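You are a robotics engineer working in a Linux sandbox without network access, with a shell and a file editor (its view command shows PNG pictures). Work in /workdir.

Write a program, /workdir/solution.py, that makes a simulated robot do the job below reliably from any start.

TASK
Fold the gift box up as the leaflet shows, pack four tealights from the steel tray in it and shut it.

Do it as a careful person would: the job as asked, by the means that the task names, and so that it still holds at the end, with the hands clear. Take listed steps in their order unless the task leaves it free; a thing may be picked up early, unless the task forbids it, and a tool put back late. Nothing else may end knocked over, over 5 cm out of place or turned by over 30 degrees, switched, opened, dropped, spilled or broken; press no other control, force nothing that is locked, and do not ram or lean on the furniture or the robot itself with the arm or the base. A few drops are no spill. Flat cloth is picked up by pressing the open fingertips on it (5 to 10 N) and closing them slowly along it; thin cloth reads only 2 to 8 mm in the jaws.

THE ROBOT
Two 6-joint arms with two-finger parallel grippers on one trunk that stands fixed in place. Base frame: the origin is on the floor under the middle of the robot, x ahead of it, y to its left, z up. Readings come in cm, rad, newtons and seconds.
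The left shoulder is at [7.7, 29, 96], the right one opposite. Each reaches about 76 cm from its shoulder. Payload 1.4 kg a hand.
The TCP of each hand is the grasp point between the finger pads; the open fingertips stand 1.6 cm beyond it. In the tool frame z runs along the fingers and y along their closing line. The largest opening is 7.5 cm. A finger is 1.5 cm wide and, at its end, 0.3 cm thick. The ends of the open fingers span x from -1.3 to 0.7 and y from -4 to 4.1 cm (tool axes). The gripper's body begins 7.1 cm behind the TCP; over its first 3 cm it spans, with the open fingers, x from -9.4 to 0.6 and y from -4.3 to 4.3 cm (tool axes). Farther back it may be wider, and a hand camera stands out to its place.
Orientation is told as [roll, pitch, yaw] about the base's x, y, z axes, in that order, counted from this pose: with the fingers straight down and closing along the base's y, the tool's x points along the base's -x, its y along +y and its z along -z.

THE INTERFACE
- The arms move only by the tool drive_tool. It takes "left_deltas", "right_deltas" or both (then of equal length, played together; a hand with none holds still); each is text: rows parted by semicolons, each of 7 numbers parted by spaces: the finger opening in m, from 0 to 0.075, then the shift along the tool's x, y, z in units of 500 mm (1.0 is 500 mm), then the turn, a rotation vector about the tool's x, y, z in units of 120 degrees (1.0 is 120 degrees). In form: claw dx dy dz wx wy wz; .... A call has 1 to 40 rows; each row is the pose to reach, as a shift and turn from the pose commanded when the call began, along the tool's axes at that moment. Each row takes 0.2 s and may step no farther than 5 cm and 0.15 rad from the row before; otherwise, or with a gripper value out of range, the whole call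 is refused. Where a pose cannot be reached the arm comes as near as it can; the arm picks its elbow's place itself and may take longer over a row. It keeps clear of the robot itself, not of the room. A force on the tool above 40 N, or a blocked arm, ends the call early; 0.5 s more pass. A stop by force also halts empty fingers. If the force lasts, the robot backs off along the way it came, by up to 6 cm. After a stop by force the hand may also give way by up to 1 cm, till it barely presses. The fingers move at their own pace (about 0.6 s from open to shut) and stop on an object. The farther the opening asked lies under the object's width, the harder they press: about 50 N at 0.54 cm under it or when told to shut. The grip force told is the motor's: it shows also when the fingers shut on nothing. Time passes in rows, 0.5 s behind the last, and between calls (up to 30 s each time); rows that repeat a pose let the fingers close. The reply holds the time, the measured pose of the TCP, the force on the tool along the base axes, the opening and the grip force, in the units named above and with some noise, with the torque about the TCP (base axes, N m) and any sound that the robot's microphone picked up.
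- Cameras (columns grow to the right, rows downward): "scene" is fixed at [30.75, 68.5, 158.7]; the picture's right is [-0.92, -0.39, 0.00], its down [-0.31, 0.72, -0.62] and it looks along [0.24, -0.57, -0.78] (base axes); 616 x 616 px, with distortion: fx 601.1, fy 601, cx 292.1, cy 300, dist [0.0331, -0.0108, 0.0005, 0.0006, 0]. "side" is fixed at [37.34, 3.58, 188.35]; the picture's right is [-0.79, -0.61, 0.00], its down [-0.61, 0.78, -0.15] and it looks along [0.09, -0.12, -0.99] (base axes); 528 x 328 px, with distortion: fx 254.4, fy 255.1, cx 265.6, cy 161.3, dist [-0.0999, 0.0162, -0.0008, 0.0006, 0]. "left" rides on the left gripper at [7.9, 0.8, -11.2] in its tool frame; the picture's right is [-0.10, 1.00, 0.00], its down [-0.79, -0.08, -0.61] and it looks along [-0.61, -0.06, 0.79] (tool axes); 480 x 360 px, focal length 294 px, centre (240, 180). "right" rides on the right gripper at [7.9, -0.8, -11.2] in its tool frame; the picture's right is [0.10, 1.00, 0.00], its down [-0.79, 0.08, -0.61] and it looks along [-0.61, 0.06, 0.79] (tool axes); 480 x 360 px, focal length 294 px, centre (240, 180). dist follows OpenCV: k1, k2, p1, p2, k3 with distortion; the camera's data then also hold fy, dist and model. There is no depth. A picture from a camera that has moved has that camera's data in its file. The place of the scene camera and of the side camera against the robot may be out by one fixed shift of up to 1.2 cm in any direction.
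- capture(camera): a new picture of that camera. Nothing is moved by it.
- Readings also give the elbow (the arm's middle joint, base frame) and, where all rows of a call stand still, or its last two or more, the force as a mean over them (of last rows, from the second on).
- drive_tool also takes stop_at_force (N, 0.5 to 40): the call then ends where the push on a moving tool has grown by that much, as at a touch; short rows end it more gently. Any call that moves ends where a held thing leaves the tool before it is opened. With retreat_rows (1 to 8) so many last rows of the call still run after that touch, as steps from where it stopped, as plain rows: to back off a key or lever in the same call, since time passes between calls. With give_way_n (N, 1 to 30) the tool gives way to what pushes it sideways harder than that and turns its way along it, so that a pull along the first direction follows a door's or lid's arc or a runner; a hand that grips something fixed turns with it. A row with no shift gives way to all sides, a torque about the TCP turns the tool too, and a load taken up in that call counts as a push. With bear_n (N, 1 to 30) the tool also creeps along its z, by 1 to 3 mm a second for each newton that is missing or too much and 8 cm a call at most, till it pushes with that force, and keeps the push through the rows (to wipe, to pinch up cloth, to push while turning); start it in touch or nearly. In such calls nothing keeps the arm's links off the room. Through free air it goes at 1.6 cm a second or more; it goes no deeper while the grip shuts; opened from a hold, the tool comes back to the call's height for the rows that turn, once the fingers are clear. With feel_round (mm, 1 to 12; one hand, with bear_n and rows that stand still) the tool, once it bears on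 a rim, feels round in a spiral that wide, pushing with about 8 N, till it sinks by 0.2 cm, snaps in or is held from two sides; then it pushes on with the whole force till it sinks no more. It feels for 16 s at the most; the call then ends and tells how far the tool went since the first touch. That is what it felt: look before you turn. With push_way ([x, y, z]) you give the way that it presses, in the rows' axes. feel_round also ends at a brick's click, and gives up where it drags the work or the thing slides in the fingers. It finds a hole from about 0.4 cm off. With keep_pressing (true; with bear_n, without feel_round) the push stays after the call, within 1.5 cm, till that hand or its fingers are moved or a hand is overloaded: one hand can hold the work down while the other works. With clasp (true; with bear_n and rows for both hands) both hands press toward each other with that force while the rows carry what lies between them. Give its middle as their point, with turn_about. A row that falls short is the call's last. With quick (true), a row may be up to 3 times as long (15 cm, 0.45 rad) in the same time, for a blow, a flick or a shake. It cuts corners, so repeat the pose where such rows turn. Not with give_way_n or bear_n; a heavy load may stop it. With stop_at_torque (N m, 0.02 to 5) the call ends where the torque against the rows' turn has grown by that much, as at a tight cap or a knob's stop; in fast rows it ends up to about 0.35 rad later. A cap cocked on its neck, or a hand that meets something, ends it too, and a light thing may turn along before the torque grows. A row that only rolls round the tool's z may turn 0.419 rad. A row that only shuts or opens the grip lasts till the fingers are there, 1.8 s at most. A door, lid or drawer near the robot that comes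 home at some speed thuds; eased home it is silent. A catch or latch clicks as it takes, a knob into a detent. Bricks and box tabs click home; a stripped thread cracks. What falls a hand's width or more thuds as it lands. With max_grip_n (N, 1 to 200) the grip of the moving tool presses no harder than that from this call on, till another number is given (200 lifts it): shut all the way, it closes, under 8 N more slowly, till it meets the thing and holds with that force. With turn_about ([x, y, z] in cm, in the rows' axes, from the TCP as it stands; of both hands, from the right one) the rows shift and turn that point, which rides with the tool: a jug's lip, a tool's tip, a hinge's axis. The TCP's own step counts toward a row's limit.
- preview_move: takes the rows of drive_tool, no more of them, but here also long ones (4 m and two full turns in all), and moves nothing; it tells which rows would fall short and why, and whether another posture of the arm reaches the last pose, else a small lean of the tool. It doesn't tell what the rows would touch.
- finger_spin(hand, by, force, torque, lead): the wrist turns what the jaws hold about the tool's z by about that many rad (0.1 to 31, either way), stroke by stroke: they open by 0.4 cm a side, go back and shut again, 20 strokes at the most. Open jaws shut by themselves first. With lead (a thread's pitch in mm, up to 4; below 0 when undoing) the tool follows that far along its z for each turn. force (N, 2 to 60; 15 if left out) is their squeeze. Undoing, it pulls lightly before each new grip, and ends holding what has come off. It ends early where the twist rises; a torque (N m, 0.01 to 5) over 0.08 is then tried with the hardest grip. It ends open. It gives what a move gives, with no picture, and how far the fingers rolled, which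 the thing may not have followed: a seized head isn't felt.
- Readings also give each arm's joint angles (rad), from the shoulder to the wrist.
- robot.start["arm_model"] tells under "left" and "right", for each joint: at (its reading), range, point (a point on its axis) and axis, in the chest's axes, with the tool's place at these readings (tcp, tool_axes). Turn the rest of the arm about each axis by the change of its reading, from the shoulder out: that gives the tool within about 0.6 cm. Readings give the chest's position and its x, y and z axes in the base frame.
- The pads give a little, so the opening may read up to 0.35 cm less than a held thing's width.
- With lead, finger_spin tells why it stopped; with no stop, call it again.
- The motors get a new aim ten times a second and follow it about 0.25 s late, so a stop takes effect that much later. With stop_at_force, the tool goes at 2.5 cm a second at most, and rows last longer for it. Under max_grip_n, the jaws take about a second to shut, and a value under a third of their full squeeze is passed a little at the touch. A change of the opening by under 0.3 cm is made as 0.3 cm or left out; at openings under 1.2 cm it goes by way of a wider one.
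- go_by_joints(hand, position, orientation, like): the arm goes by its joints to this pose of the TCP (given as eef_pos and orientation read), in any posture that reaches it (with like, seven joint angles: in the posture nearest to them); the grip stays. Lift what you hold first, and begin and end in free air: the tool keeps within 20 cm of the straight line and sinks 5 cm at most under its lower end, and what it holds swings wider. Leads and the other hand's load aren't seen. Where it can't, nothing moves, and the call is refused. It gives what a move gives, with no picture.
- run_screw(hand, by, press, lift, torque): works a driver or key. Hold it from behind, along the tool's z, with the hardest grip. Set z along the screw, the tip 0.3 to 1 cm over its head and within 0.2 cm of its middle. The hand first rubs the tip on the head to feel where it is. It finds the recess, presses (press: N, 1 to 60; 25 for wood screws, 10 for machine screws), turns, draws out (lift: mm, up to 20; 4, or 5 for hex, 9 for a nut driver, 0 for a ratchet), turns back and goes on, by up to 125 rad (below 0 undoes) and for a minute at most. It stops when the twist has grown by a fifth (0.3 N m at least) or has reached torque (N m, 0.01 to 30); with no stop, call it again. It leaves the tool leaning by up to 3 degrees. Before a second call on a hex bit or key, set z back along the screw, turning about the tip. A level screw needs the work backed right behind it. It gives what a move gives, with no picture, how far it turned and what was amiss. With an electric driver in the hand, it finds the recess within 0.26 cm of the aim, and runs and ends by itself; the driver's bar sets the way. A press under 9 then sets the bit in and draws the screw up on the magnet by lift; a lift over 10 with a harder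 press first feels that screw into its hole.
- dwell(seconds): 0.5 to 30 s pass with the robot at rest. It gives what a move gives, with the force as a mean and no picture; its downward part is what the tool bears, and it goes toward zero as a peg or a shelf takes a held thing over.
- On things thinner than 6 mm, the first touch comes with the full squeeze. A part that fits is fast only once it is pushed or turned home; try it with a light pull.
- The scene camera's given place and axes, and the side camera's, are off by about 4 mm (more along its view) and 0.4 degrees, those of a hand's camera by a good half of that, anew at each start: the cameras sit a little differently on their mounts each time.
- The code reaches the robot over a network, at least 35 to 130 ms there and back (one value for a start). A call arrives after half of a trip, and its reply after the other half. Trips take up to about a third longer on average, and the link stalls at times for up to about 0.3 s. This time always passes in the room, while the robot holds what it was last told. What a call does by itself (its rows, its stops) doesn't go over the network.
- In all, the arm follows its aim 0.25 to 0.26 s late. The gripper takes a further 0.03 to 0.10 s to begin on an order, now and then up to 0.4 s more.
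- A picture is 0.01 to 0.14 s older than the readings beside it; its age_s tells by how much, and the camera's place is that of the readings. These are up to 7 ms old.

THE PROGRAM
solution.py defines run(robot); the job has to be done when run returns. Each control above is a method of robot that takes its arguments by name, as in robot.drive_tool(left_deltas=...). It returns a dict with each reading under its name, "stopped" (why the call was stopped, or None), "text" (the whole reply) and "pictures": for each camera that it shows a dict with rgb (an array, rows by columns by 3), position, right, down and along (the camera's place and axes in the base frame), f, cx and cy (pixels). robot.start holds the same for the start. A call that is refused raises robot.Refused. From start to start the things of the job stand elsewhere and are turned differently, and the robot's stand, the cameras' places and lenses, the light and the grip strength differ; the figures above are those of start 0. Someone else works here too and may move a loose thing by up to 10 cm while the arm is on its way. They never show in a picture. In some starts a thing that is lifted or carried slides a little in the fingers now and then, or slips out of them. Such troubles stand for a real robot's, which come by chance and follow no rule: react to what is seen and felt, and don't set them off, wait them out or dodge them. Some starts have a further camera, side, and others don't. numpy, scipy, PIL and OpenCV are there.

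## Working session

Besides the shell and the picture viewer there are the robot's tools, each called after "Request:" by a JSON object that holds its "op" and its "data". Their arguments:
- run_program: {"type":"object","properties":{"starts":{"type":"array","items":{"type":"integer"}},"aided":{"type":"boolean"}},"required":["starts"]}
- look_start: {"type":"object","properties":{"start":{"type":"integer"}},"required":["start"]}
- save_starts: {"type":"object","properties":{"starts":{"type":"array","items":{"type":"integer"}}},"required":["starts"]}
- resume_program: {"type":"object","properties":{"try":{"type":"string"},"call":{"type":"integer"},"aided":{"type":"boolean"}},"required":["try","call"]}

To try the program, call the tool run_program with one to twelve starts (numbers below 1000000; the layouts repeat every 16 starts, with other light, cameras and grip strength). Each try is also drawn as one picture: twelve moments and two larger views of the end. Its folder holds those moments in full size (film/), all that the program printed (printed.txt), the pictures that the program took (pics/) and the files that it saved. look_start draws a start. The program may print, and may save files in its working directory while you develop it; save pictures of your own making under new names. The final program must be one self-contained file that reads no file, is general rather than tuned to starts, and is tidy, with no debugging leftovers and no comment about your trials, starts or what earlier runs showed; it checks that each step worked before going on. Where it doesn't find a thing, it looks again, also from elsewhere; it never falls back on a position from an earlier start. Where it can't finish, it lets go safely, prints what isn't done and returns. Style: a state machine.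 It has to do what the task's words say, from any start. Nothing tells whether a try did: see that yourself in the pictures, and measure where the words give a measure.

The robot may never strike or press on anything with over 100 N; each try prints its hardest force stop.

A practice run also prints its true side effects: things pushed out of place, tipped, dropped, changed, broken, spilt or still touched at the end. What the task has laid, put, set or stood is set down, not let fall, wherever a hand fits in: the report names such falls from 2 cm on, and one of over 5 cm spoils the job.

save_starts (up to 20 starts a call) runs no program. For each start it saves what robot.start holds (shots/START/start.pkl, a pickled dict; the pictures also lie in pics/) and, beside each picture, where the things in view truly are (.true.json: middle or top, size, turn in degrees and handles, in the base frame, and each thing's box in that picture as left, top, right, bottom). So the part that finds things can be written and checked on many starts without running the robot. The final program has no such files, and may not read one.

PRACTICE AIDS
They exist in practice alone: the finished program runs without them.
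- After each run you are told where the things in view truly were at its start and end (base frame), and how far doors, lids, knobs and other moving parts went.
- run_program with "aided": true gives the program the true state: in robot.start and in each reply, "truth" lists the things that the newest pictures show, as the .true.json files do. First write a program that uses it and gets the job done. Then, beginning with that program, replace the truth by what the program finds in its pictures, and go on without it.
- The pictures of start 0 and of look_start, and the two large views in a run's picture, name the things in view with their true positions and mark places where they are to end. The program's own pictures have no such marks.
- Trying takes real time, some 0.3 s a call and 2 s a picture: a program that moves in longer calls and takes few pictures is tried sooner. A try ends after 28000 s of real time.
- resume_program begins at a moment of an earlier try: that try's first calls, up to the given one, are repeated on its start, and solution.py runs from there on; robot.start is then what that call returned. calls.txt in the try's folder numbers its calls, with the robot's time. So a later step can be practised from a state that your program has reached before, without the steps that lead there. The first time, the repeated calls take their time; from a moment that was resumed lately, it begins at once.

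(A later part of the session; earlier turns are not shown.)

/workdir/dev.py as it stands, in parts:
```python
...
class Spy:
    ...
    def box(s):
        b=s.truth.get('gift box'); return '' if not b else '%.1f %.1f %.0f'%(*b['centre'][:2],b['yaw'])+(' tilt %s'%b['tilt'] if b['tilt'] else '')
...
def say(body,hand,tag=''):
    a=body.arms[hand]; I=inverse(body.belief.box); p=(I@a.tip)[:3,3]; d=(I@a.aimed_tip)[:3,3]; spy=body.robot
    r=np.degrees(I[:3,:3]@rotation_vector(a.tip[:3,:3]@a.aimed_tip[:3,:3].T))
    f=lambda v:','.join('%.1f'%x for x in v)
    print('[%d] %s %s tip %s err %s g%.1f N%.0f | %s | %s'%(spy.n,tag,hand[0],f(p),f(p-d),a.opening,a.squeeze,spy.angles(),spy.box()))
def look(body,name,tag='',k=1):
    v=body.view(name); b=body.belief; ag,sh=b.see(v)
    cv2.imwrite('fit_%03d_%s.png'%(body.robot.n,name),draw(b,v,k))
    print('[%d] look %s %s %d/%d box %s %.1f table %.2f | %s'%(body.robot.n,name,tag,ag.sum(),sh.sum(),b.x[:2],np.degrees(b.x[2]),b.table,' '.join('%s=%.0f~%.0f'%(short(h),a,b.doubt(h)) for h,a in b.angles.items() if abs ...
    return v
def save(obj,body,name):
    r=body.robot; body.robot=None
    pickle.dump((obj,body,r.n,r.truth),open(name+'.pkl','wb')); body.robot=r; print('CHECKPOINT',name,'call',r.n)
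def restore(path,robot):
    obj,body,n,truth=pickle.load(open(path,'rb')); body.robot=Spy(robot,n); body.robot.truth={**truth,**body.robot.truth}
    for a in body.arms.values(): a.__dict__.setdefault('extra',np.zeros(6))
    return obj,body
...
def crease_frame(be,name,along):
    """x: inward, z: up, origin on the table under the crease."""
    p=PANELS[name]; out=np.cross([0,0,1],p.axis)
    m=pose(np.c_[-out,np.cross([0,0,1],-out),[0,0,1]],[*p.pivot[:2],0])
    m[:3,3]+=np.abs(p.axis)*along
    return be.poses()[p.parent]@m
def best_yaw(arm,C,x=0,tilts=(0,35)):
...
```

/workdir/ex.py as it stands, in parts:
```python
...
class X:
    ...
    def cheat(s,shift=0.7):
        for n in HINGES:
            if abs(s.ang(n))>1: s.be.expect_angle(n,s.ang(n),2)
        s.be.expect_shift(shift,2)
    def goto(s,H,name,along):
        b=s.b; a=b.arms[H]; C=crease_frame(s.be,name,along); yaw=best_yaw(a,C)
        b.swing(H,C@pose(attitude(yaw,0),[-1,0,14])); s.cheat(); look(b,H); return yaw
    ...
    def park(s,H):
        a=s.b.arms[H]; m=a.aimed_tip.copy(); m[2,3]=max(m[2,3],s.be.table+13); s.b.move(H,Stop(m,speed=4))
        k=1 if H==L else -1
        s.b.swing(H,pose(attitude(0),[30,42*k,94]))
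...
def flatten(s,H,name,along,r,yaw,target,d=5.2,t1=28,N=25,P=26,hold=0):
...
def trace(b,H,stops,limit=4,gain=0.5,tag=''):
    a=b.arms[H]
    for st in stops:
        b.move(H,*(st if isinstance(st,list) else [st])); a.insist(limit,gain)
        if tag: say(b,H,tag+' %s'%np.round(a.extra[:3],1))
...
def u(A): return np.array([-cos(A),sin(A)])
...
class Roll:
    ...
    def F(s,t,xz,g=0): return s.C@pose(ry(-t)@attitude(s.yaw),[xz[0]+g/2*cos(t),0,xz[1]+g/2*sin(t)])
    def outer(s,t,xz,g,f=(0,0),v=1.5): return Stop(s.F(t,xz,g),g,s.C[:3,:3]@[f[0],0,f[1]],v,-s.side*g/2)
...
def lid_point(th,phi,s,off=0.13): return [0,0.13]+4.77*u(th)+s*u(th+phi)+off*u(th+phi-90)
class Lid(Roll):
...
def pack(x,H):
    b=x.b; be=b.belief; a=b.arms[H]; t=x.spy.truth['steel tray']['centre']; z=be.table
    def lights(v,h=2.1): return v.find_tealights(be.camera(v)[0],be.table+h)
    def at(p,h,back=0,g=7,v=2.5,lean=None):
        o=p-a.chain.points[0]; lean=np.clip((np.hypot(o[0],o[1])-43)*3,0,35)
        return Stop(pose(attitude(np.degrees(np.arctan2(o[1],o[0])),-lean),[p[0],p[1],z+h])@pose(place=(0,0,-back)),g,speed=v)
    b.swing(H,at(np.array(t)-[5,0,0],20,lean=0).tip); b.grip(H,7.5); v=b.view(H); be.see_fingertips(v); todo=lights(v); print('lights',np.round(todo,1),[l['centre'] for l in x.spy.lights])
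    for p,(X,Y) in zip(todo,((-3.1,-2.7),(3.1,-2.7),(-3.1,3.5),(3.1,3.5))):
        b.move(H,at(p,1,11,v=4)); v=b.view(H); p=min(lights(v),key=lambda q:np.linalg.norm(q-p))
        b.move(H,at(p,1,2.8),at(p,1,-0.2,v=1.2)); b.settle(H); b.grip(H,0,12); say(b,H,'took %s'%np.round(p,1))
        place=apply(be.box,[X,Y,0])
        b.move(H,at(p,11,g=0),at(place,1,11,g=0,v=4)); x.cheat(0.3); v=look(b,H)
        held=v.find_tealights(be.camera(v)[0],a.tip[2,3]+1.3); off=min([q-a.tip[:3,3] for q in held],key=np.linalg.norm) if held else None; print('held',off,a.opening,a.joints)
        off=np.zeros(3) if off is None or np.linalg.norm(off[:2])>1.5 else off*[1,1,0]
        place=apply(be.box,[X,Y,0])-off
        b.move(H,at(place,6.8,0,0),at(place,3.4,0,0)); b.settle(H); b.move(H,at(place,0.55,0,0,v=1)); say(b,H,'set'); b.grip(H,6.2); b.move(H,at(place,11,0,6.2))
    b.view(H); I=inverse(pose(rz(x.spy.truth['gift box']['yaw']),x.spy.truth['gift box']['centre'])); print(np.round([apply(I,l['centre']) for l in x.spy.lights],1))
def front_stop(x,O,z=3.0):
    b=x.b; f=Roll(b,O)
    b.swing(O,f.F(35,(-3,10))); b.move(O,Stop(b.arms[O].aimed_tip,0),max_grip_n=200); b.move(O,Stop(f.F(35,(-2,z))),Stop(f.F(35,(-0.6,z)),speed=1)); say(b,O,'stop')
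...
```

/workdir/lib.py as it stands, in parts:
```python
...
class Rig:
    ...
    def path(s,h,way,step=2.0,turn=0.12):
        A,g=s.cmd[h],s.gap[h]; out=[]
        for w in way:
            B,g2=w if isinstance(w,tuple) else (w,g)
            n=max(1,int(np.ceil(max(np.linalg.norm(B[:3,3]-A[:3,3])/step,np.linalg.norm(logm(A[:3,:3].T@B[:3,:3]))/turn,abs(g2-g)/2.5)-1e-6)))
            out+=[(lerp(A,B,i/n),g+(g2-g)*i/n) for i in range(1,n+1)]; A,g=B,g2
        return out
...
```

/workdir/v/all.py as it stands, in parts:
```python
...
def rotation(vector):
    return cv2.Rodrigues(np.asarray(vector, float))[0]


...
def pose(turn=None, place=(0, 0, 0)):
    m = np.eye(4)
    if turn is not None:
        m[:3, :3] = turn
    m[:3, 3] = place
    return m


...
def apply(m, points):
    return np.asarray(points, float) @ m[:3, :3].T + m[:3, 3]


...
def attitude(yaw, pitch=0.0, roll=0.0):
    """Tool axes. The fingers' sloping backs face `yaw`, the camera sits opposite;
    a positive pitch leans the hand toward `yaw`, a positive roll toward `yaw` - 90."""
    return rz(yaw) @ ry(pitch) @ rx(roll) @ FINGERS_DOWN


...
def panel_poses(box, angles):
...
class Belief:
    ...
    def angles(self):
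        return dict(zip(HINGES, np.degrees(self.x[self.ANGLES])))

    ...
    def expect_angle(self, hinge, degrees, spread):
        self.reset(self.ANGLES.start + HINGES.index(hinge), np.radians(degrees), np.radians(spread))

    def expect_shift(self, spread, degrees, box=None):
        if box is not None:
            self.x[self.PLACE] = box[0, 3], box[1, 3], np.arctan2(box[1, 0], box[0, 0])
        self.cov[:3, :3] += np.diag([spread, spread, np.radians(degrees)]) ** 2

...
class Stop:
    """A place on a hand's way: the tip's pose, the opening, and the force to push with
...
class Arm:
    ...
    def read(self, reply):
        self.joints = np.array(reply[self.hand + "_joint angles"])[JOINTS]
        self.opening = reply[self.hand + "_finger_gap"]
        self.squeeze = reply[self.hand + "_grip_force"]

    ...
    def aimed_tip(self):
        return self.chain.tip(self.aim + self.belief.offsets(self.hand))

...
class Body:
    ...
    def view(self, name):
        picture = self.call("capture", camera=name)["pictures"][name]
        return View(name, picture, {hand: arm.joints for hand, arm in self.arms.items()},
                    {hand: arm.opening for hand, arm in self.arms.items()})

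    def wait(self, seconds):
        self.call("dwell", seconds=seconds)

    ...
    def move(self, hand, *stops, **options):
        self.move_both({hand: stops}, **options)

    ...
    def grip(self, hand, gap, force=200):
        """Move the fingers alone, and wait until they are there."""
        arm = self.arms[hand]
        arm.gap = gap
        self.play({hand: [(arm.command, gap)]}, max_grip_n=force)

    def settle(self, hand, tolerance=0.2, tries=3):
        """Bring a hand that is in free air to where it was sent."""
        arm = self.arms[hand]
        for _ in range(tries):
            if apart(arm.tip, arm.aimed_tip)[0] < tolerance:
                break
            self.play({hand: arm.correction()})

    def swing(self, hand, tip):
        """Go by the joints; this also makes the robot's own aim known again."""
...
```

```bash
cd /workdir; D=$(ls -d runs/*|tail -1); echo $D; cut -c1-330 $D/log.txt | sed 's/| front=.*//' | grep -v 'took\|set r\|^held'
```

```text
runs/053_start4
[597] look right  79/99 box [40.29  2.83] -178.8 table 73.97 
[599] look right  70/100 box [40.54  3.1 ] -178.7 table 73.97 
flap yaw -90 a0 93 d 4.60: down 93(g7.5 t-2 x4.6) 113: 123(g4.1 t14 x4.7) 132: 140(g3.2 t24 x4.9) 152: 156(g2.3 t27 x4.9) 172: 168(g1.3 t27 x4.9) hold 171(g1.0 t27 x4.9) 
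   -> rest be-=88? w-=86 flap=102 be+=90 w+=79 39.7 2.4 180
[614] look right  141/250 box [40.64  3.02] -178.6 table 73.97 
[616] look right  84/213 box [40.94  2.96] -179.0 table 73.97 
wing+ yaw 90 a0 79 d 4.60: down 79(g7.5 t-1 x4.0) 101: 98(g4.6 t19 x4.1) 123: 118(g3.7 t30 x4.3) 146: 139(g2.8 t31 x4.3) 168: 164(g1.4 t30 x4.4) hold 164(g1.4 t31 x4.3) 
   -> rest be-=88? w-=86? flap=102 be+=90 w+=96 39.7 2.4 180
[631] look right  148/243 box [40.7   2.83] -178.7 table 73.97 
[633] look right  111/238 box [41.06  3.08] -178.7 table 73.97 
wing- yaw -90 a0 86 d 4.60: down 86(g7.5 t-2 x4.9) 106: 129(g4.2 t13 x5.3) 126: 139(g3.5 t23 x5.5) 145: 151(g2.7 t26 x5.5) 165: 166(g1.5 t26 x5.4) hold 166(g1.5 t27 x5.4) 
   -> rest be-=88 w-=98 flap=102 be+=90? w+=96 39.7 2.4 180
yaw -90
[648] look right  77/102 box [40.9  3.1] -179.1 table 73.97 
[652] gripped r tip 0.0,29.6,1.9 err 0.0,-0.1,0.1 g0.2 N20 | be-=88? w-=98 flap=90 be+=90 w+=96 | 39.7 2.4 180
[653] lifted r tip 0.1,21.7,16.9 err 0.0,1.1,-0.6 g0.3 N21 | be-=88? w-=98 lid=15 flap=84 be+=90 w+=96 | 39.5 2.6 179
[656] let go r tip -0.2,26.1,13.1 err -0.2,0.2,-0.3 g5.0 N0 | be-=88? w-=98 flap=92 be+=90 w+=96 | 39.6 2.5 179
[658] look right  108/122 box [40.69  3.29] -179.0 table 73.97 
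lights [[ 31.9 -45.2  76.1]
 [ 37.5 -39.3  76.1]
 [ 38.4 -51.3  76.1]
 [ 43.9 -45.4  76.1]] [[30.2, -46.0, 75.4], [42.3, -46.6, 75.4], [35.9, -40.2, 75.4], [36.5, -52.4, 75.4]]
[673] look right  64/104 box [41.1  3.4] -178.3 table 73.97 
[687] look right  77/111 box [41.11  3.51] -179.1 table 73.96 
[703] look right  89/132 box [41.06  3.41] -178.6 table 73.97 
[717] look right  107/154 box [41.16  3.33] -179.1 table 73.96 
[[-3.2 -2.8  1.2]
 [ 2.9 -2.7  1.2]
 [-2.5  4.1  1.2]
 [ 3.1  3.8  1.2]]
[728] stop l tip -0.0,-9.6,2.8 err -0.0,-0.3,-0.2 g0.0 N45 | back=7 be-=82 w-=98? lid=-2? flap=92? be+=90 w+=96 | 39.5 2.6 180
CHECKPOINT packed call 728
[731] look right  103/120 box [40.84  3.5 ] -179.2 table 73.97 
lid end [-20.98   2.02] 6.7743838035279715 -1.6440025452726668
[732] under r tip 0.3,25.3,3.1 err 0.3,0.1,-0.3 g7.5 N0 | back=7 be-=82? w-=98 lid=-2 flap=92 be+=90? w+=96 | 39.5 2.6 180
[733] up r tip 0.2,20.1,15.4 err 0.2,0.1,-0.3 g7.5 N0 | back=33 be-=82? w-=98 lid=10 flap=92 be+=90? w+=96 | 39.5 2.6 180 tilt 1
[735] up r tip 0.1,7.9,20.8 err 0.1,0.2,-0.2 g7.5 N1 | back=33? be-=88 w-=98 lid=12 flap=92 be+=90? w+=96 | 39.5 3.2 180
[737] up r tip -0.0,-1.6,18.1 err -0.0,0.0,0.0 g7.5 N0 | back=90 be-=88? w-=98 lid=33 flap=92 be+=90? w+=96 | 39.5 3.2 180
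[739] 90 48 [-0.1 -0.3  0.1] r tip -0.0,-4.0,16.1 err -0.0,-0.2,0.0 g7.5 N0 | back=90 be-=88? w-=98 lid=46 flap=92 be+=90? w+=96 | 39.5 3.1 180
[741] 89 60 [-0.1 -0.3 -0.1] r tip -0.0,-5.5,14.1 err -0.0,-0.1,0.2 g7.5 N0 | back=90 be-=88? w-=98 lid=57 flap=92 be+=90? w+=96 | 39.5 3.1 180
[743] 86 72 [ 0.  -0.3 -0.2] r tip 0.1,-6.3,11.8 err 0.1,-0.1,0.1 g7.5 N0 | back=90 be-=88? w-=98 lid=67 flap=92 be+=90? w+=96 | 39.5 3.1 180
[745] 83 82 [ 0.1 -0.3 -0.2] r tip 0.0,-6.7,9.9 err 0.0,0.0,-0.0 g7.5 N0 | back=90 be-=88? w-=98 lid=75 flap=92 be+=90? w+=96 | 39.5 3.1 180
[747] 83 88 [ 0.2  0.7 -2. ] r tip 0.0,-6.8,9.6 err 0.0,0.3,1.2 g7.5 N0 | back=90 be-=88? w-=98 lid=75 flap=92 be+=90? w+=96 | 39.5 3.1 180
[749] 85 91 [ 0.3  1.6 -3.7] r tip 0.0,-6.8,9.6 err 0.0,0.6,2.4 g7.5 N0 | back=90 be-=88? w-=98 lid=75 flap=92 be+=90? w+=96 | 39.5 3.1 180
[751] down r tip 0.1,-6.9,9.5 err 0.1,0.8,3.2 g7.5 N0 | back=91 be-=88? w-=98 lid=75 flap=92 be+=90? w+=96 | 39.5 3.1 180
[753] press r tip 0.1,-6.9,9.5 err 0.1,1.1,3.2 g7.5 N0 | back=91 be-=88? w-=98 lid=75 flap=92 be+=90? w+=96 | 39.5 3.1 180
CHECKPOINT pressed call 755
[758] rest r tip 0.3,-7.2,14.4 err 0.2,0.6,-0.9 g7.5 N0 | back=85 be-=89 w-=98 lid=63 flap=92 be+=90 w+=96 | 39.5 3.1 180
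```

```bash
cd /workdir; cat >> ex.py <<'E'
def lift_by_wing(x,H,name):
    b=x.b; be=b.belief; a=b.arms[H]; k=1 if name[-1]=='+' else -1; yaw=best_yaw(a,crease_frame(be,name,24)); tilt=x.ang(name)-90
    def at(A,g,back=0,rel=0.33):
        ang=dict(be.angles,back=A*0.8,lid=A*0.2); P=panel_poses(be.box,ang); p=apply(P[name],[k*(7.65+1.9),24,0.13])
        att=(crease_frame(be,name,24) if A==0 else C)[:3,:3]@ry(tilt)@attitude(yaw); att=rotation(be.box[:3,0]*np.radians(A*(1-rel)))@att
        return Stop(pose(att,p)@pose(place=(0,0,-back)),g,speed=2)
    b.swing(H,at(0,4,9).tip); x.cheat(0.3); look(b,H); C=crease_frame(be,name,24)
    b.move(H,at(0,4,4),at(0,4)); b.settle(H); b.grip(H,0,12); say(b,H,'gripped')
    for As in ((10,20,30,40),(52,65)): b.move(H,*[at(A,0) for A in As]); say(b,H,'lifted')
    b.wait(2); b.move(H,*[at(A,0) for A in (52,40,28)]); b.grip(H,4); b.move(H,at(28,4,6)); say(b,H,'let go')
    be.expect_angle('back',15,6); be.expect_angle('lid',0,4)
def shut_lid(x,H,O):
    b=x.b; a=b.arms[H]; r=Lid(b,H); b.swing(H,r.F(10,(-19,19))); b.grip(H,7.5); x.be.expect_shift(0.5,2); look(b,H); r=Lid(b,H)
    th,ph=x.be.angles['back'],x.be.angles['lid']; e=lid_point(th,ph,16.3); print('lid end',e,th,ph); assert e[1]>0.9
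    z=max(0.5,e[1]-2.5)
    b.move(H,r.outer(50,(e[0]-4,e[1]+7),7.5,v=3),r.outer(50,(e[0]-2.5,z),7.5),r.outer(50,(e[0]+2,z),7.5)); say(b,H,'under')
    for way in (((th+10,8,50,14.3),(max(th+15,35),11,50,14),(55,12,50,13.8),(75,14,48,13.5)),((88,24,45,13.2),(90,36,42,13),(90,48,38,13),(90,60,32,13),(90,70,26,13))):
        b.move(H,*[r.outer(t,lid_point(th,ph,s),7.5,0.5*u(th+ph+90),2) for th,ph,t,s in way]); say(b,H,'up')
    b.move(H,r.outer(22,lid_point(90,80,13),7.5,(0,-1),1),r.outer(20,lid_point(90,88,13),7.5,(0,-1),1)); say(b,H,'low')
    if a.tip[2,3]-a.aimed_tip[2,3]>1.2:
        f=Roll(b,O); b.move(O,Stop(f.F(35,(-1.5,3))),Stop(f.F(35,(-1.5,6.2))),Stop(f.F(35,(0,6.2)))); b.settle(O); say(b,O,'by')
        b.move(O,Stop(f.F(35,(1.2,6.2)),speed=0.5)); say(b,O,'nudge'); b.move(O,Stop(f.F(35,(-2,6.2)))); say(b,H,'now')
    b.move(H,r.outer(20,lid_point(90,90,13),7.5,(0,-4),1)); say(b,H,'down'); b.view('scene')
    assert x.ang('lid')>78
    b.move(H,r.outer(20,lid_point(90,90,13),7.5,(0,-12),1)); say(b,H,'press'); b.wait(3); b.view('scene')
    save(None,b,'pressed')
    b.move(H,r.outer(20,lid_point(90,90,13),7.5),r.outer(20,lid_point(90,90,13)+[0,9],7.5)); b.view(H); say(b,H,'rest'); b.wait(10); say(b,H,'rest'); print(b.heard)
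E
cat > solution.py <<'E'
import sys; sys.path.insert(0,'/workdir')
from ex import *
def run(robot):
    _,b=restore('/workdir/runs/044_start4/flap.pkl',robot); x=X(b); be=b.belief
    b.robot.only=('back','lid','w+','w-','flap','be+','be-')
    f=Roll(b,L); b.move(L,Stop(f.F(0,(0.33,1.5)))); b.grip(L,3); b.move(L,Stop(f.F(0,(0.33,10)))); x.park(L)
    for name,along,r,target in (('wing+',22.5,4.01,168),):
        flatten(x,R,name,along,r,x.goto(R,name,along),target,d=4.6,hold=5)
    pack(x,R); front_stop(x,L); save(None,b,'packed')
    lift_by_wing(x,R,'wing+')
    shut_lid(x,R,L); b.view('scene')
E
```

```text
(no output)
```

Request:
{"op": "resume_program", "data": {"try": "044_start4", "call": 595, "aided": true}}

```text
start 4: the program ran to its end; ended at 1189 s after 110 calls; force stops 0; side effects: gift tray was pushed out of place; gift lid is still touched; picture: runs/054_start4/film.png
truly, at the start (base frame, cm): gift box middle [36.0, 14.0, 74.1], turned -172.0 degrees; tealight middle [29.7, -34.6, 75.4], turned 81.0 degrees; gift box inside top [36.0, 13.8, 74.3], turned -172.0 degrees; tealight middle [41.8, -36.0, 75.4], turned 61.0 degrees; tealight middle [35.9, -29.2, 75.4], turned 101.0 degrees; tealight middle [35.6, -41.4, 75.4], turned 41.0 degrees; steel tray middle [35.7, -35.3, 74.6], turned -139.0 degrees; gift box right lid wing middle [29.5, -9.1, 74.1], turned to 0.0 degrees (shut 90.0, open 0.0); gift box right back ear middle [27.1, 1.6, 74.1], turned to 0.0 degrees (shut 90.0, open 0.0); gift box lid middle [39.0, -7.5, 74.1], turned to 0.0 degrees (shut 90.0, open 0.0); gift box back wall middle [37.5, 3.0, 74.1], turned to -0.0 degrees (shut 90.0, open 0.0); gift box right side middle [25.5, 12.5, 74.1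], turned to 0.0 degrees (shut 90.0, open 0.0); gift box lid flap middle [40.4, -17.5, 74.1], turned to 0.0 degrees (shut 90.0, open 0.0); gift box left lid wing middle [48.5, -6.5, 74.1], turned to 0.0 degrees (shut 90.0, open 0.0); gift box left back ear middle [47.9, 4.5, 74.1], turned to 0.0 degrees (shut 90.0, open 0.0); gift box right front ear middle [24.0, 23.6, 74.1], turned to -0.0 degrees (shut 90.0, open 0.0)
truly, at the end (base frame, cm): gift box middle [39.6, 2.8, 74.1], turned -179.0 degrees; tealight middle [42.6, 5.7, 75.3], turned 158.0 degrees; gift box inside top [39.6, 2.6, 74.3], turned -179.0 degrees; tealight middle [36.6, 5.4, 75.3], turned 170.0 degrees; tealight middle [43.2, -0.4, 75.3], turned 117.0 degrees; tealight middle [42.6, -46.2, 75.4], turned 65.0 degrees; gift box wall top middle [39.5, 11.1, 79.0], turned to 85.0 degrees (shut 90.0, open 0.0); gift box lid flap middle [39.6, 8.3, 86.3], turned to 86.8 degrees (shut 90.0, open 0.0); gift box front wall middle [39.5, 11.5, 76.6], turned to 89.4 degrees (shut 90.0, open 0.0); gift box inner wall middle [39.5, 10.8, 76.6], turned to 94.1 degrees (shut 90.0, open 0.0); gift box lid middle [39.7, 0.3, 83.4], turned to 63.8 degrees (shut 90.0, open 0.0); gift box right lid wing middle [32.1, 1.5, 82.0], turned to 95.8 degrees (shut 90.0, open 0.0); gift box left lid wing middle [47.5, 1.7, 82.0], turned to 86.6 degrees (shut 90.0, open 0.0); gift box right side middle [31.4, 2.7, 76.6], turned to 88.9 degrees (shut 90.0, open 0.0); gift box left side middle [47.8, 2.9, 76.6], turned to 88.9 degrees (shut 90.0, open 0.0); gift box back wall middle [39.8, -6.2, 76.5], turned to 82.7 degrees (shut 90.0, open 0.0)
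truly, parts that move: gift box right lid wing turns from 90 (shut) to 0 (open) degrees: 0 at the start, 0 to 164.8 on the way, 95.8 at the end; gift box right back ear turns from 90 (shut) to 0 (open) degrees: 0 at the start, 0 to 90.2 on the way, 89 at the end; gift box lid turns from 90 (shut) to 0 (open) degrees: 0 at the start, -1.7 to 79.8 on the way, 63.8 at the end; gift box back wall turns from 90 (shut) to 0 (open) degrees: -0 at the start, -0.5 to 90.5 on the way, 82.7 at the end; gift box right side turns from 90 (shut) to 0 (open) degrees: 0 at the start, 0 to 88.9 on the way, 88.9 at the end; gift box lid flap turns from 90 (shut) to 0 (open) degrees: 0 at the start, 0 to 92.7 on the way, 86.8 at the end; gift box left lid wing turns from 90 (shut) to 0 (open) degrees: 0 at the start, 0 to 87.2 on the way, 86.6 at the end; gift box left back ear turns from 90 (shut) to 0 (open) degrees: 0 at the start, 0 to 88.3 on the way, 88.3 at the end
```

```bash
cd /workdir; D=$(ls -d runs/*|tail -1); echo $D; cut -c1-330 $D/log.txt | sed 's/| front=.*//' | grep -v 'took\|set r\|^held'
```

```text
runs/054_start4
[602] look right  132/241 box [40.9   2.88] -177.3 table 73.97 
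[604] look right  88/238 box [41.15  2.82] -177.8 table 73.97 
wing+ yaw 90 a0 79 d 4.60: down 79(g7.5 t-1 x4.1) 101: 100(g4.6 t18 x4.2) 123: 122(g3.7 t29 x4.4) 146: 142(g2.8 t30 x4.4) 168: 165(g1.4 t30 x4.5) hold 165(g1.4 t30 x4.5) 
   -> rest be-=88 w-=86 flap=93 be+=90 w+=97 39.8 2.3 -179
lights [[ 31.9 -45.1  76.1]
 [ 37.5 -39.2  76.1]
 [ 38.4 -51.3  76.1]] [[30.2, -46.0, 75.4], [42.3, -46.6, 75.4], [35.9, -40.2, 75.4], [36.5, -52.4, 75.4]]
[630] look right  63/108 box [41.41  2.95] -176.8 table 73.98 
[646] look right  75/113 box [41.45  3.02] -177.2 table 73.97 
[661] look right  78/129 box [41.36  2.81] -177.5 table 73.98 
[[-2.9 -2.6  1.2]
 [ 3.1 -2.5  1.2]
 [-3.3  3.5  1.2]
 [-2.  48.5  1.3]]
[671] stop l tip -0.1,-9.3,3.1 err -0.1,-0.1,0.1 g0.0 N46 | be-=86 w-=86 flap=93? be+=90 w+=97? | 39.8 2.3 -179
CHECKPOINT packed call 671
[673] look right  141/276 box [40.92  2.93] -177.7 table 73.98 
[677] gripped r tip 7.5,24.0,2.0 err 0.1,0.0,0.0 g0.3 N14 | be-=86? w-=86 flap=93 be+=90? w+=96 | 39.8 2.3 -179
[678] lifted r tip 7.8,20.9,11.1 err 0.4,1.3,0.2 g0.3 N15 | be-=86? w-=86 lid=8 flap=93 be+=90 w+=96 | 39.7 2.6 180 tilt 7
[679] lifted r tip 8.3,15.8,14.5 err 0.9,1.4,0.3 g0.3 N10 | back=41 be-=86? w-=86? lid=7 flap=93 be+=90 w+=80 | 39.5 2.9 178 tilt 4
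[683] let go r tip 6.4,19.6,14.1 err -0.3,0.0,-0.1 g4.0 N0 | back=11 be-=86? w-=86? lid=-2 flap=93 be+=90 w+=96 | 39.6 2.1 -179
[686] look right  122/136 box [40.79  2.96] -177.8 table 73.98 
lid end [-20.81   3.45] 9.366765548942489 0.08405085873763998
[687] under r tip 0.3,25.2,3.6 err 0.3,0.1,-0.3 g7.5 N0 | back=11 be-=86? w-=86 lid=-2 flap=93 be+=90? w+=96 | 39.6 2.1 -179
[688] up r tip 0.0,7.8,20.6 err 0.0,0.0,-0.4 g7.5 N0 | back=11? be-=88 w-=86 lid=11 flap=93 be+=90? w+=96 | 39.6 2.8 -179
[689] up r tip 0.1,-7.2,11.6 err 0.1,-0.3,0.5 g7.5 N0 | back=90 be-=88? w-=87 lid=68 flap=93 be+=90? w+=96 | 39.6 2.8 -179
[690] low r tip -0.0,-7.6,9.7 err -0.0,0.2,3.0 g7.5 N0 | back=90 be-=88? w-=87 lid=75 flap=93 be+=90? w+=96 | 39.6 2.8 -179
[694] by l tip -0.2,-9.1,5.9 err -0.2,-0.5,-0.3 g0.0 N45 | back=90 be-=88? w-=87 lid=76 flap=91 be+=90? w+=96 | 39.6 2.8 -179
[695] nudge l tip -0.3,-8.9,5.6 err -0.3,-1.5,-0.6 g0.0 N45 | back=86 be-=88? w-=87 lid=80 flap=87 be+=90? w+=96 | 39.6 2.8 -179
[696] now r tip 0.0,-7.3,9.5 err 0.0,0.5,2.8 g7.5 N0 | back=86 be-=88? w-=87 lid=80 flap=87 be+=90? w+=96 | 39.6 2.8 -179
[697] down r tip 0.1,-7.2,9.5 err 0.1,0.7,3.2 g7.5 N0 | back=86 be-=88? w-=87 lid=80 flap=87 be+=90? w+=96 | 39.6 2.8 -179
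[699] press r tip 0.1,-7.1,9.4 err 0.1,0.8,3.1 g7.5 N0 | back=86 be-=88? w-=87 lid=80 flap=87 be+=90? w+=96 | 39.6 2.8 -179
CHECKPOINT pressed call 701
[703] rest r tip -0.0,-7.4,14.8 err -0.1,0.4,-0.5 g7.5 N0 | back=83 be-=88? w-=87 lid=64 flap=87 be+=89 w+=96 | 39.6 2.8 -179
[704] rest r tip 0.0,-7.5,14.9 err 0.0,0.4,-0.4 g7.5 N0 | back=83 be-=88? w-=87 lid=64 flap=87 be+=89 w+=96 | 39.6 2.8 -179
```

```bash
cd /workdir; python3 - <<'E'
s=open('ex.py').read()
i=s.index("    if a.tip[2,3]-a.aimed_tip[2,3]>1.2:"); j=s.index("    b.move(H,r.outer(20,lid_point(90,90,13),7.5,(0,-4),1))",i)
s=s[:i]+'''    if a.tip[2,3]-a.aimed_tip[2,3]>1.2:
        b.move(H,r.outer(26,lid_point(90,70,13),7.5,(0,-1),1)); b.settle(H); say(b,H,'eased')
        f=Roll(b,O); b.move(O,Stop(f.F(35,(-1.5,3))),Stop(f.F(35,(-1.5,7.6))),Stop(f.F(35,(0,7.6)))); b.settle(O); say(b,O,'by')
        trace(b,O,[Stop(f.F(35,(1.8,7.6)),force=f.C[:3,0],speed=0.7)]*2,tag='nudge')
        b.move(H,r.outer(22,lid_point(82,88,13),7.5,(0,-2),1)); say(b,H,'in'); b.arms[O].extra[:]=0
        b.move(O,Stop(f.F(35,(-2.5,7.6))),Stop(f.F(35,(-2.5,3))),Stop(f.F(35,(-0.6,3)))); say(b,H,'now')
'''+s[j:]
s=s.replace("todo=lights(v); print(","todo=lights(v)\n    if len(todo)==3: i=np.argmax([np.linalg.norm(todo[k-1]-todo[k-2]) for k in range(3)]); todo.append(todo[i-1]+todo[i-2]-todo[i])\n    print(")
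s=s.replace("assert x.ang('lid')>78\n","assert x.ang('lid')>81\n")
open('ex.py','w').write(s)
E
```

```text
(no output)
```

Request:
{"op": "resume_program", "data": {"try": "044_start4", "call": 595, "aided": true}}

```text
start 4: the program ran to its end; ended at 1213 s after 126 calls; force stops 0; side effects: gift tray was pushed out of place; gift front is still touched; gift lid is still touched; picture: runs/055_start4/film.png
truly, at the start (base frame, cm): gift box middle [36.0, 14.0, 74.1], turned -172.0 degrees; tealight middle [29.7, -34.6, 75.4], turned 81.0 degrees; gift box inside top [36.0, 13.8, 74.3], turned -172.0 degrees; tealight middle [41.8, -36.0, 75.4], turned 61.0 degrees; tealight middle [35.9, -29.2, 75.4], turned 101.0 degrees; tealight middle [35.6, -41.4, 75.4], turned 41.0 degrees; steel tray middle [35.7, -35.3, 74.6], turned -139.0 degrees; gift box right lid wing middle [29.5, -9.1, 74.1], turned to 0.0 degrees (shut 90.0, open 0.0); gift box right back ear middle [27.1, 1.6, 74.1], turned to 0.0 degrees (shut 90.0, open 0.0); gift box lid middle [39.0, -7.5, 74.1], turned to 0.0 degrees (shut 90.0, open 0.0); gift box back wall middle [37.5, 3.0, 74.1], turned to -0.0 degrees (shut 90.0, open 0.0); gift box right side middle [25.5, 12.5, 74.1], turned to 0.0 degrees (shut 90.0, open 0.0); gift box lid flap middle [40.4, -17.5, 74.1], turned to 0.0 degrees (shut 90.0, open 0.0); gift box left lid wing middle [48.5, -6.5, 74.1], turned to 0.0 degrees (shut 90.0, open 0.0); gift box left back ear middle [47.9, 4.5, 74.1], turned to 0.0 degrees (shut 90.0, open 0.0); gift box right front ear middle [24.0, 23.6, 74.1], turned to -0.0 degrees (shut 90.0, open 0.0)
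truly, at the end (base frame, cm): gift box middle [39.6, 2.8, 74.1], turned -180.0 degrees; tealight middle [44.0, 6.5, 75.3], turned 158.0 degrees; gift box inside top [39.6, 2.6, 74.3], turned -180.0 degrees; tealight middle [36.5, 5.1, 75.3], turned 169.0 degrees; tealight middle [43.1, -0.6, 75.3], turned 115.0 degrees; tealight middle [36.6, -1.1, 75.3], turned 126.0 degrees; gift box wall top middle [39.6, 11.1, 79.0], turned to 80.8 degrees (shut 90.0, open 0.0); gift box front wall middle [39.6, 11.5, 76.6], turned to 89.5 degrees (shut 90.0, open 0.0); gift box inner wall middle [39.6, 10.8, 76.7], turned to 98.2 degrees (shut 90.0, open 0.0); gift box lid flap middle [39.6, 8.3, 85.9], turned to 92.6 degrees (shut 90.0, open 0.0); gift box lid middle [39.6, 0.5, 83.3], turned to 64.9 degrees (shut 90.0, open 0.0); gift box right lid wing middle [32.1, 1.7, 81.9], turned to 96.0 degrees (shut 90.0, open 0.0); gift box right side middle [31.5, 2.7, 76.6], turned to 89.4 degrees (shut 90.0, open 0.0); gift box left side middle [47.8, 2.9, 76.6], turned to 89.4 degrees (shut 90.0, open 0.0); gift box left lid wing middle [47.4, 1.8, 81.9], turned to 87.2 degrees (shut 90.0, open 0.0); gift box back wall middle [39.7, -6.2, 76.5], turned to 83.0 degrees (shut 90.0, open 0.0)
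truly, parts that move: gift box right lid wing turns from 90 (shut) to 0 (open) degrees: 0 at the start, 0 to 165.6 on the way, 96 at the end; gift box right back ear turns from 90 (shut) to 0 (open) degrees: 0 at the start, 0 to 90.2 on the way, 89.1 at the end; gift box lid turns from 90 (shut) to 0 (open) degrees: 0 at the start, -1.4 to 91.8 on the way, 64.9 at the end; gift box back wall turns from 90 (shut) to 0 (open) degrees: -0 at the start, -0.5 to 90.5 on the way, 83 at the end; gift box right side turns from 90 (shut) to 0 (open) degrees: 0 at the start, 0 to 89.4 on the way, 89.4 at the end; gift box lid flap turns from 90 (shut) to 0 (open) degrees: 0 at the start, 0 to 94.8 on the way, 92.6 at the end; gift box left lid wing turns from 90 (shut) to 0 (open) degrees: 0 at the start, 0 to 87.8 on the way, 87.2 at the end; gift box left back ear turns from 90 (shut) to 0 (open) degrees: 0 at the start, 0 to 89.1 on the way, 89.1 at the end
```

```bash
cd /workdir; D=$(ls -d runs/*|tail -1); echo $D; cut -c1-330 $D/log.txt | sed 's/| front=.*//' | grep -v 'took\|set r\|^held' | tail -n +13
```

```text
runs/055_start4
[[-4.4 -3.5  1.2]
 [ 3.2 -2.3  1.2]
 [-3.3  3.5  1.2]
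 [ 3.1  3.8  1.2]]
[681] stop l tip -0.1,-9.5,3.0 err -0.1,-0.2,0.0 g0.0 N45 | be-=85 w-=86? flap=93? be+=90 w+=97 | 39.8 2.3 -179
CHECKPOINT packed call 681
[683] look right  128/241 box [41.09  3.1 ] -177.6 table 73.98 
[687] gripped r tip 7.4,24.1,2.3 err 0.0,0.1,0.3 g0.3 N15 | be-=85? w-=86 flap=93 be+=90? w+=97 | 39.8 2.3 -179
[688] lifted r tip 7.7,20.7,11.1 err 0.3,1.1,0.2 g0.3 N15 | be-=85? w-=86 lid=8 flap=93 be+=90 w+=96 | 39.7 2.8 -180 tilt 7
[689] lifted r tip 8.5,15.5,14.2 err 1.0,1.0,0.0 g0.3 N9 | back=42 be-=85? w-=86? lid=8 flap=93 be+=90 w+=81 | 39.6 3.1 178 tilt 3
[693] let go r tip 6.8,20.0,14.1 err 0.1,0.4,-0.1 g4.0 N0 | back=13? be-=85? w-=86 flap=93 be+=90 w+=96 | 39.6 2.3 -179
[696] look right  123/135 box [40.79  3.2 ] -178.0 table 73.98 
lid end [-20.65   4.32] 11.41817110145941 0.5327941449626417
[697] under r tip 0.2,24.9,4.4 err 0.2,-0.0,-0.3 g7.5 N0 | back=13 be-=85? w-=86 flap=93 be+=90? w+=96 | 39.6 2.3 -179
[698] up r tip 0.0,7.8,20.7 err 0.0,0.0,-0.3 g7.5 N1 | back=13? be-=88 w-=86 lid=11 flap=93 be+=90? w+=96 | 39.6 3.0 -180
[699] up r tip -0.1,-6.9,11.5 err -0.1,-0.1,0.4 g7.5 N0 | back=90 be-=88? w-=87 lid=68 flap=93 be+=90? w+=96 | 39.6 3.0 -180
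[700] low r tip -0.1,-7.6,9.8 err -0.1,0.3,3.0 g7.5 N0 | back=90 be-=88? w-=87 lid=75 flap=93 be+=90? w+=96 | 39.6 3.0 -180
[704] eased r tip 0.2,-6.9,11.0 err 0.2,0.0,-0.2 g7.5 N0 | back=90 be-=88? w-=87 lid=71 flap=93 be+=90? w+=96 | 39.6 3.0 -180
[708] by l tip 0.3,-8.7,7.5 err 0.3,-0.1,-0.1 g0.0 N45 | back=90 be-=88? w-=87 lid=70 flap=93 be+=90? w+=96 | 39.6 3.0 -180
[709] nudge [ 0.  -1.8 -0.6] l tip -0.1,-8.0,7.3 err -0.1,-1.1,-0.3 g0.0 N45 | back=88 be-=88? w-=87 lid=72 flap=94 be+=90? w+=96 | 39.6 3.0 -180
[710] nudge [ 0.1 -3.4 -1.1] l tip -0.1,-7.9,7.3 err -0.1,-1.0,-0.3 g0.0 N45 | back=87 be-=88? w-=87 lid=72 flap=95 be+=90? w+=96 | 39.6 3.0 -180
[711] in r tip 0.1,-5.8,9.2 err 0.1,1.1,0.6 g7.5 N0 | back=86 be-=88? w-=87 lid=80 flap=95 be+=90? w+=96 | 39.6 2.9 -180
[712] now r tip 0.3,-6.0,8.3 err 0.3,0.9,-0.4 g7.5 N0 | back=89 be-=88? w-=87 lid=82 flap=94 be+=90? w+=96 | 39.6 2.8 -179
[713] down r tip 0.1,-6.5,6.2 err 0.1,1.4,-0.1 g7.5 N0 | back=90 be-=88? w-=88 lid=92 flap=93 be+=90? w+=96 | 39.6 2.8 -179
[715] press r tip 0.2,-6.4,6.1 err 0.2,1.5,-0.2 g7.5 N0 | back=90 be-=88? w-=88 lid=92 flap=93 be+=90? w+=96 | 39.6 2.8 -179
CHECKPOINT pressed call 717
[719] rest r tip -0.2,-7.0,14.2 err -0.2,0.9,-1.1 g7.5 N0 | back=83 be-=89 w-=87 lid=65 flap=93 be+=89 w+=96 | 39.6 2.8 -179
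[720] rest r tip -0.1,-7.1,14.4 err -0.1,0.8,-0.9 g7.5 N0 | back=83 be-=89 w-=87 lid=65 flap=93 be+=89 w+=96 | 39.6 2.8 -180
```

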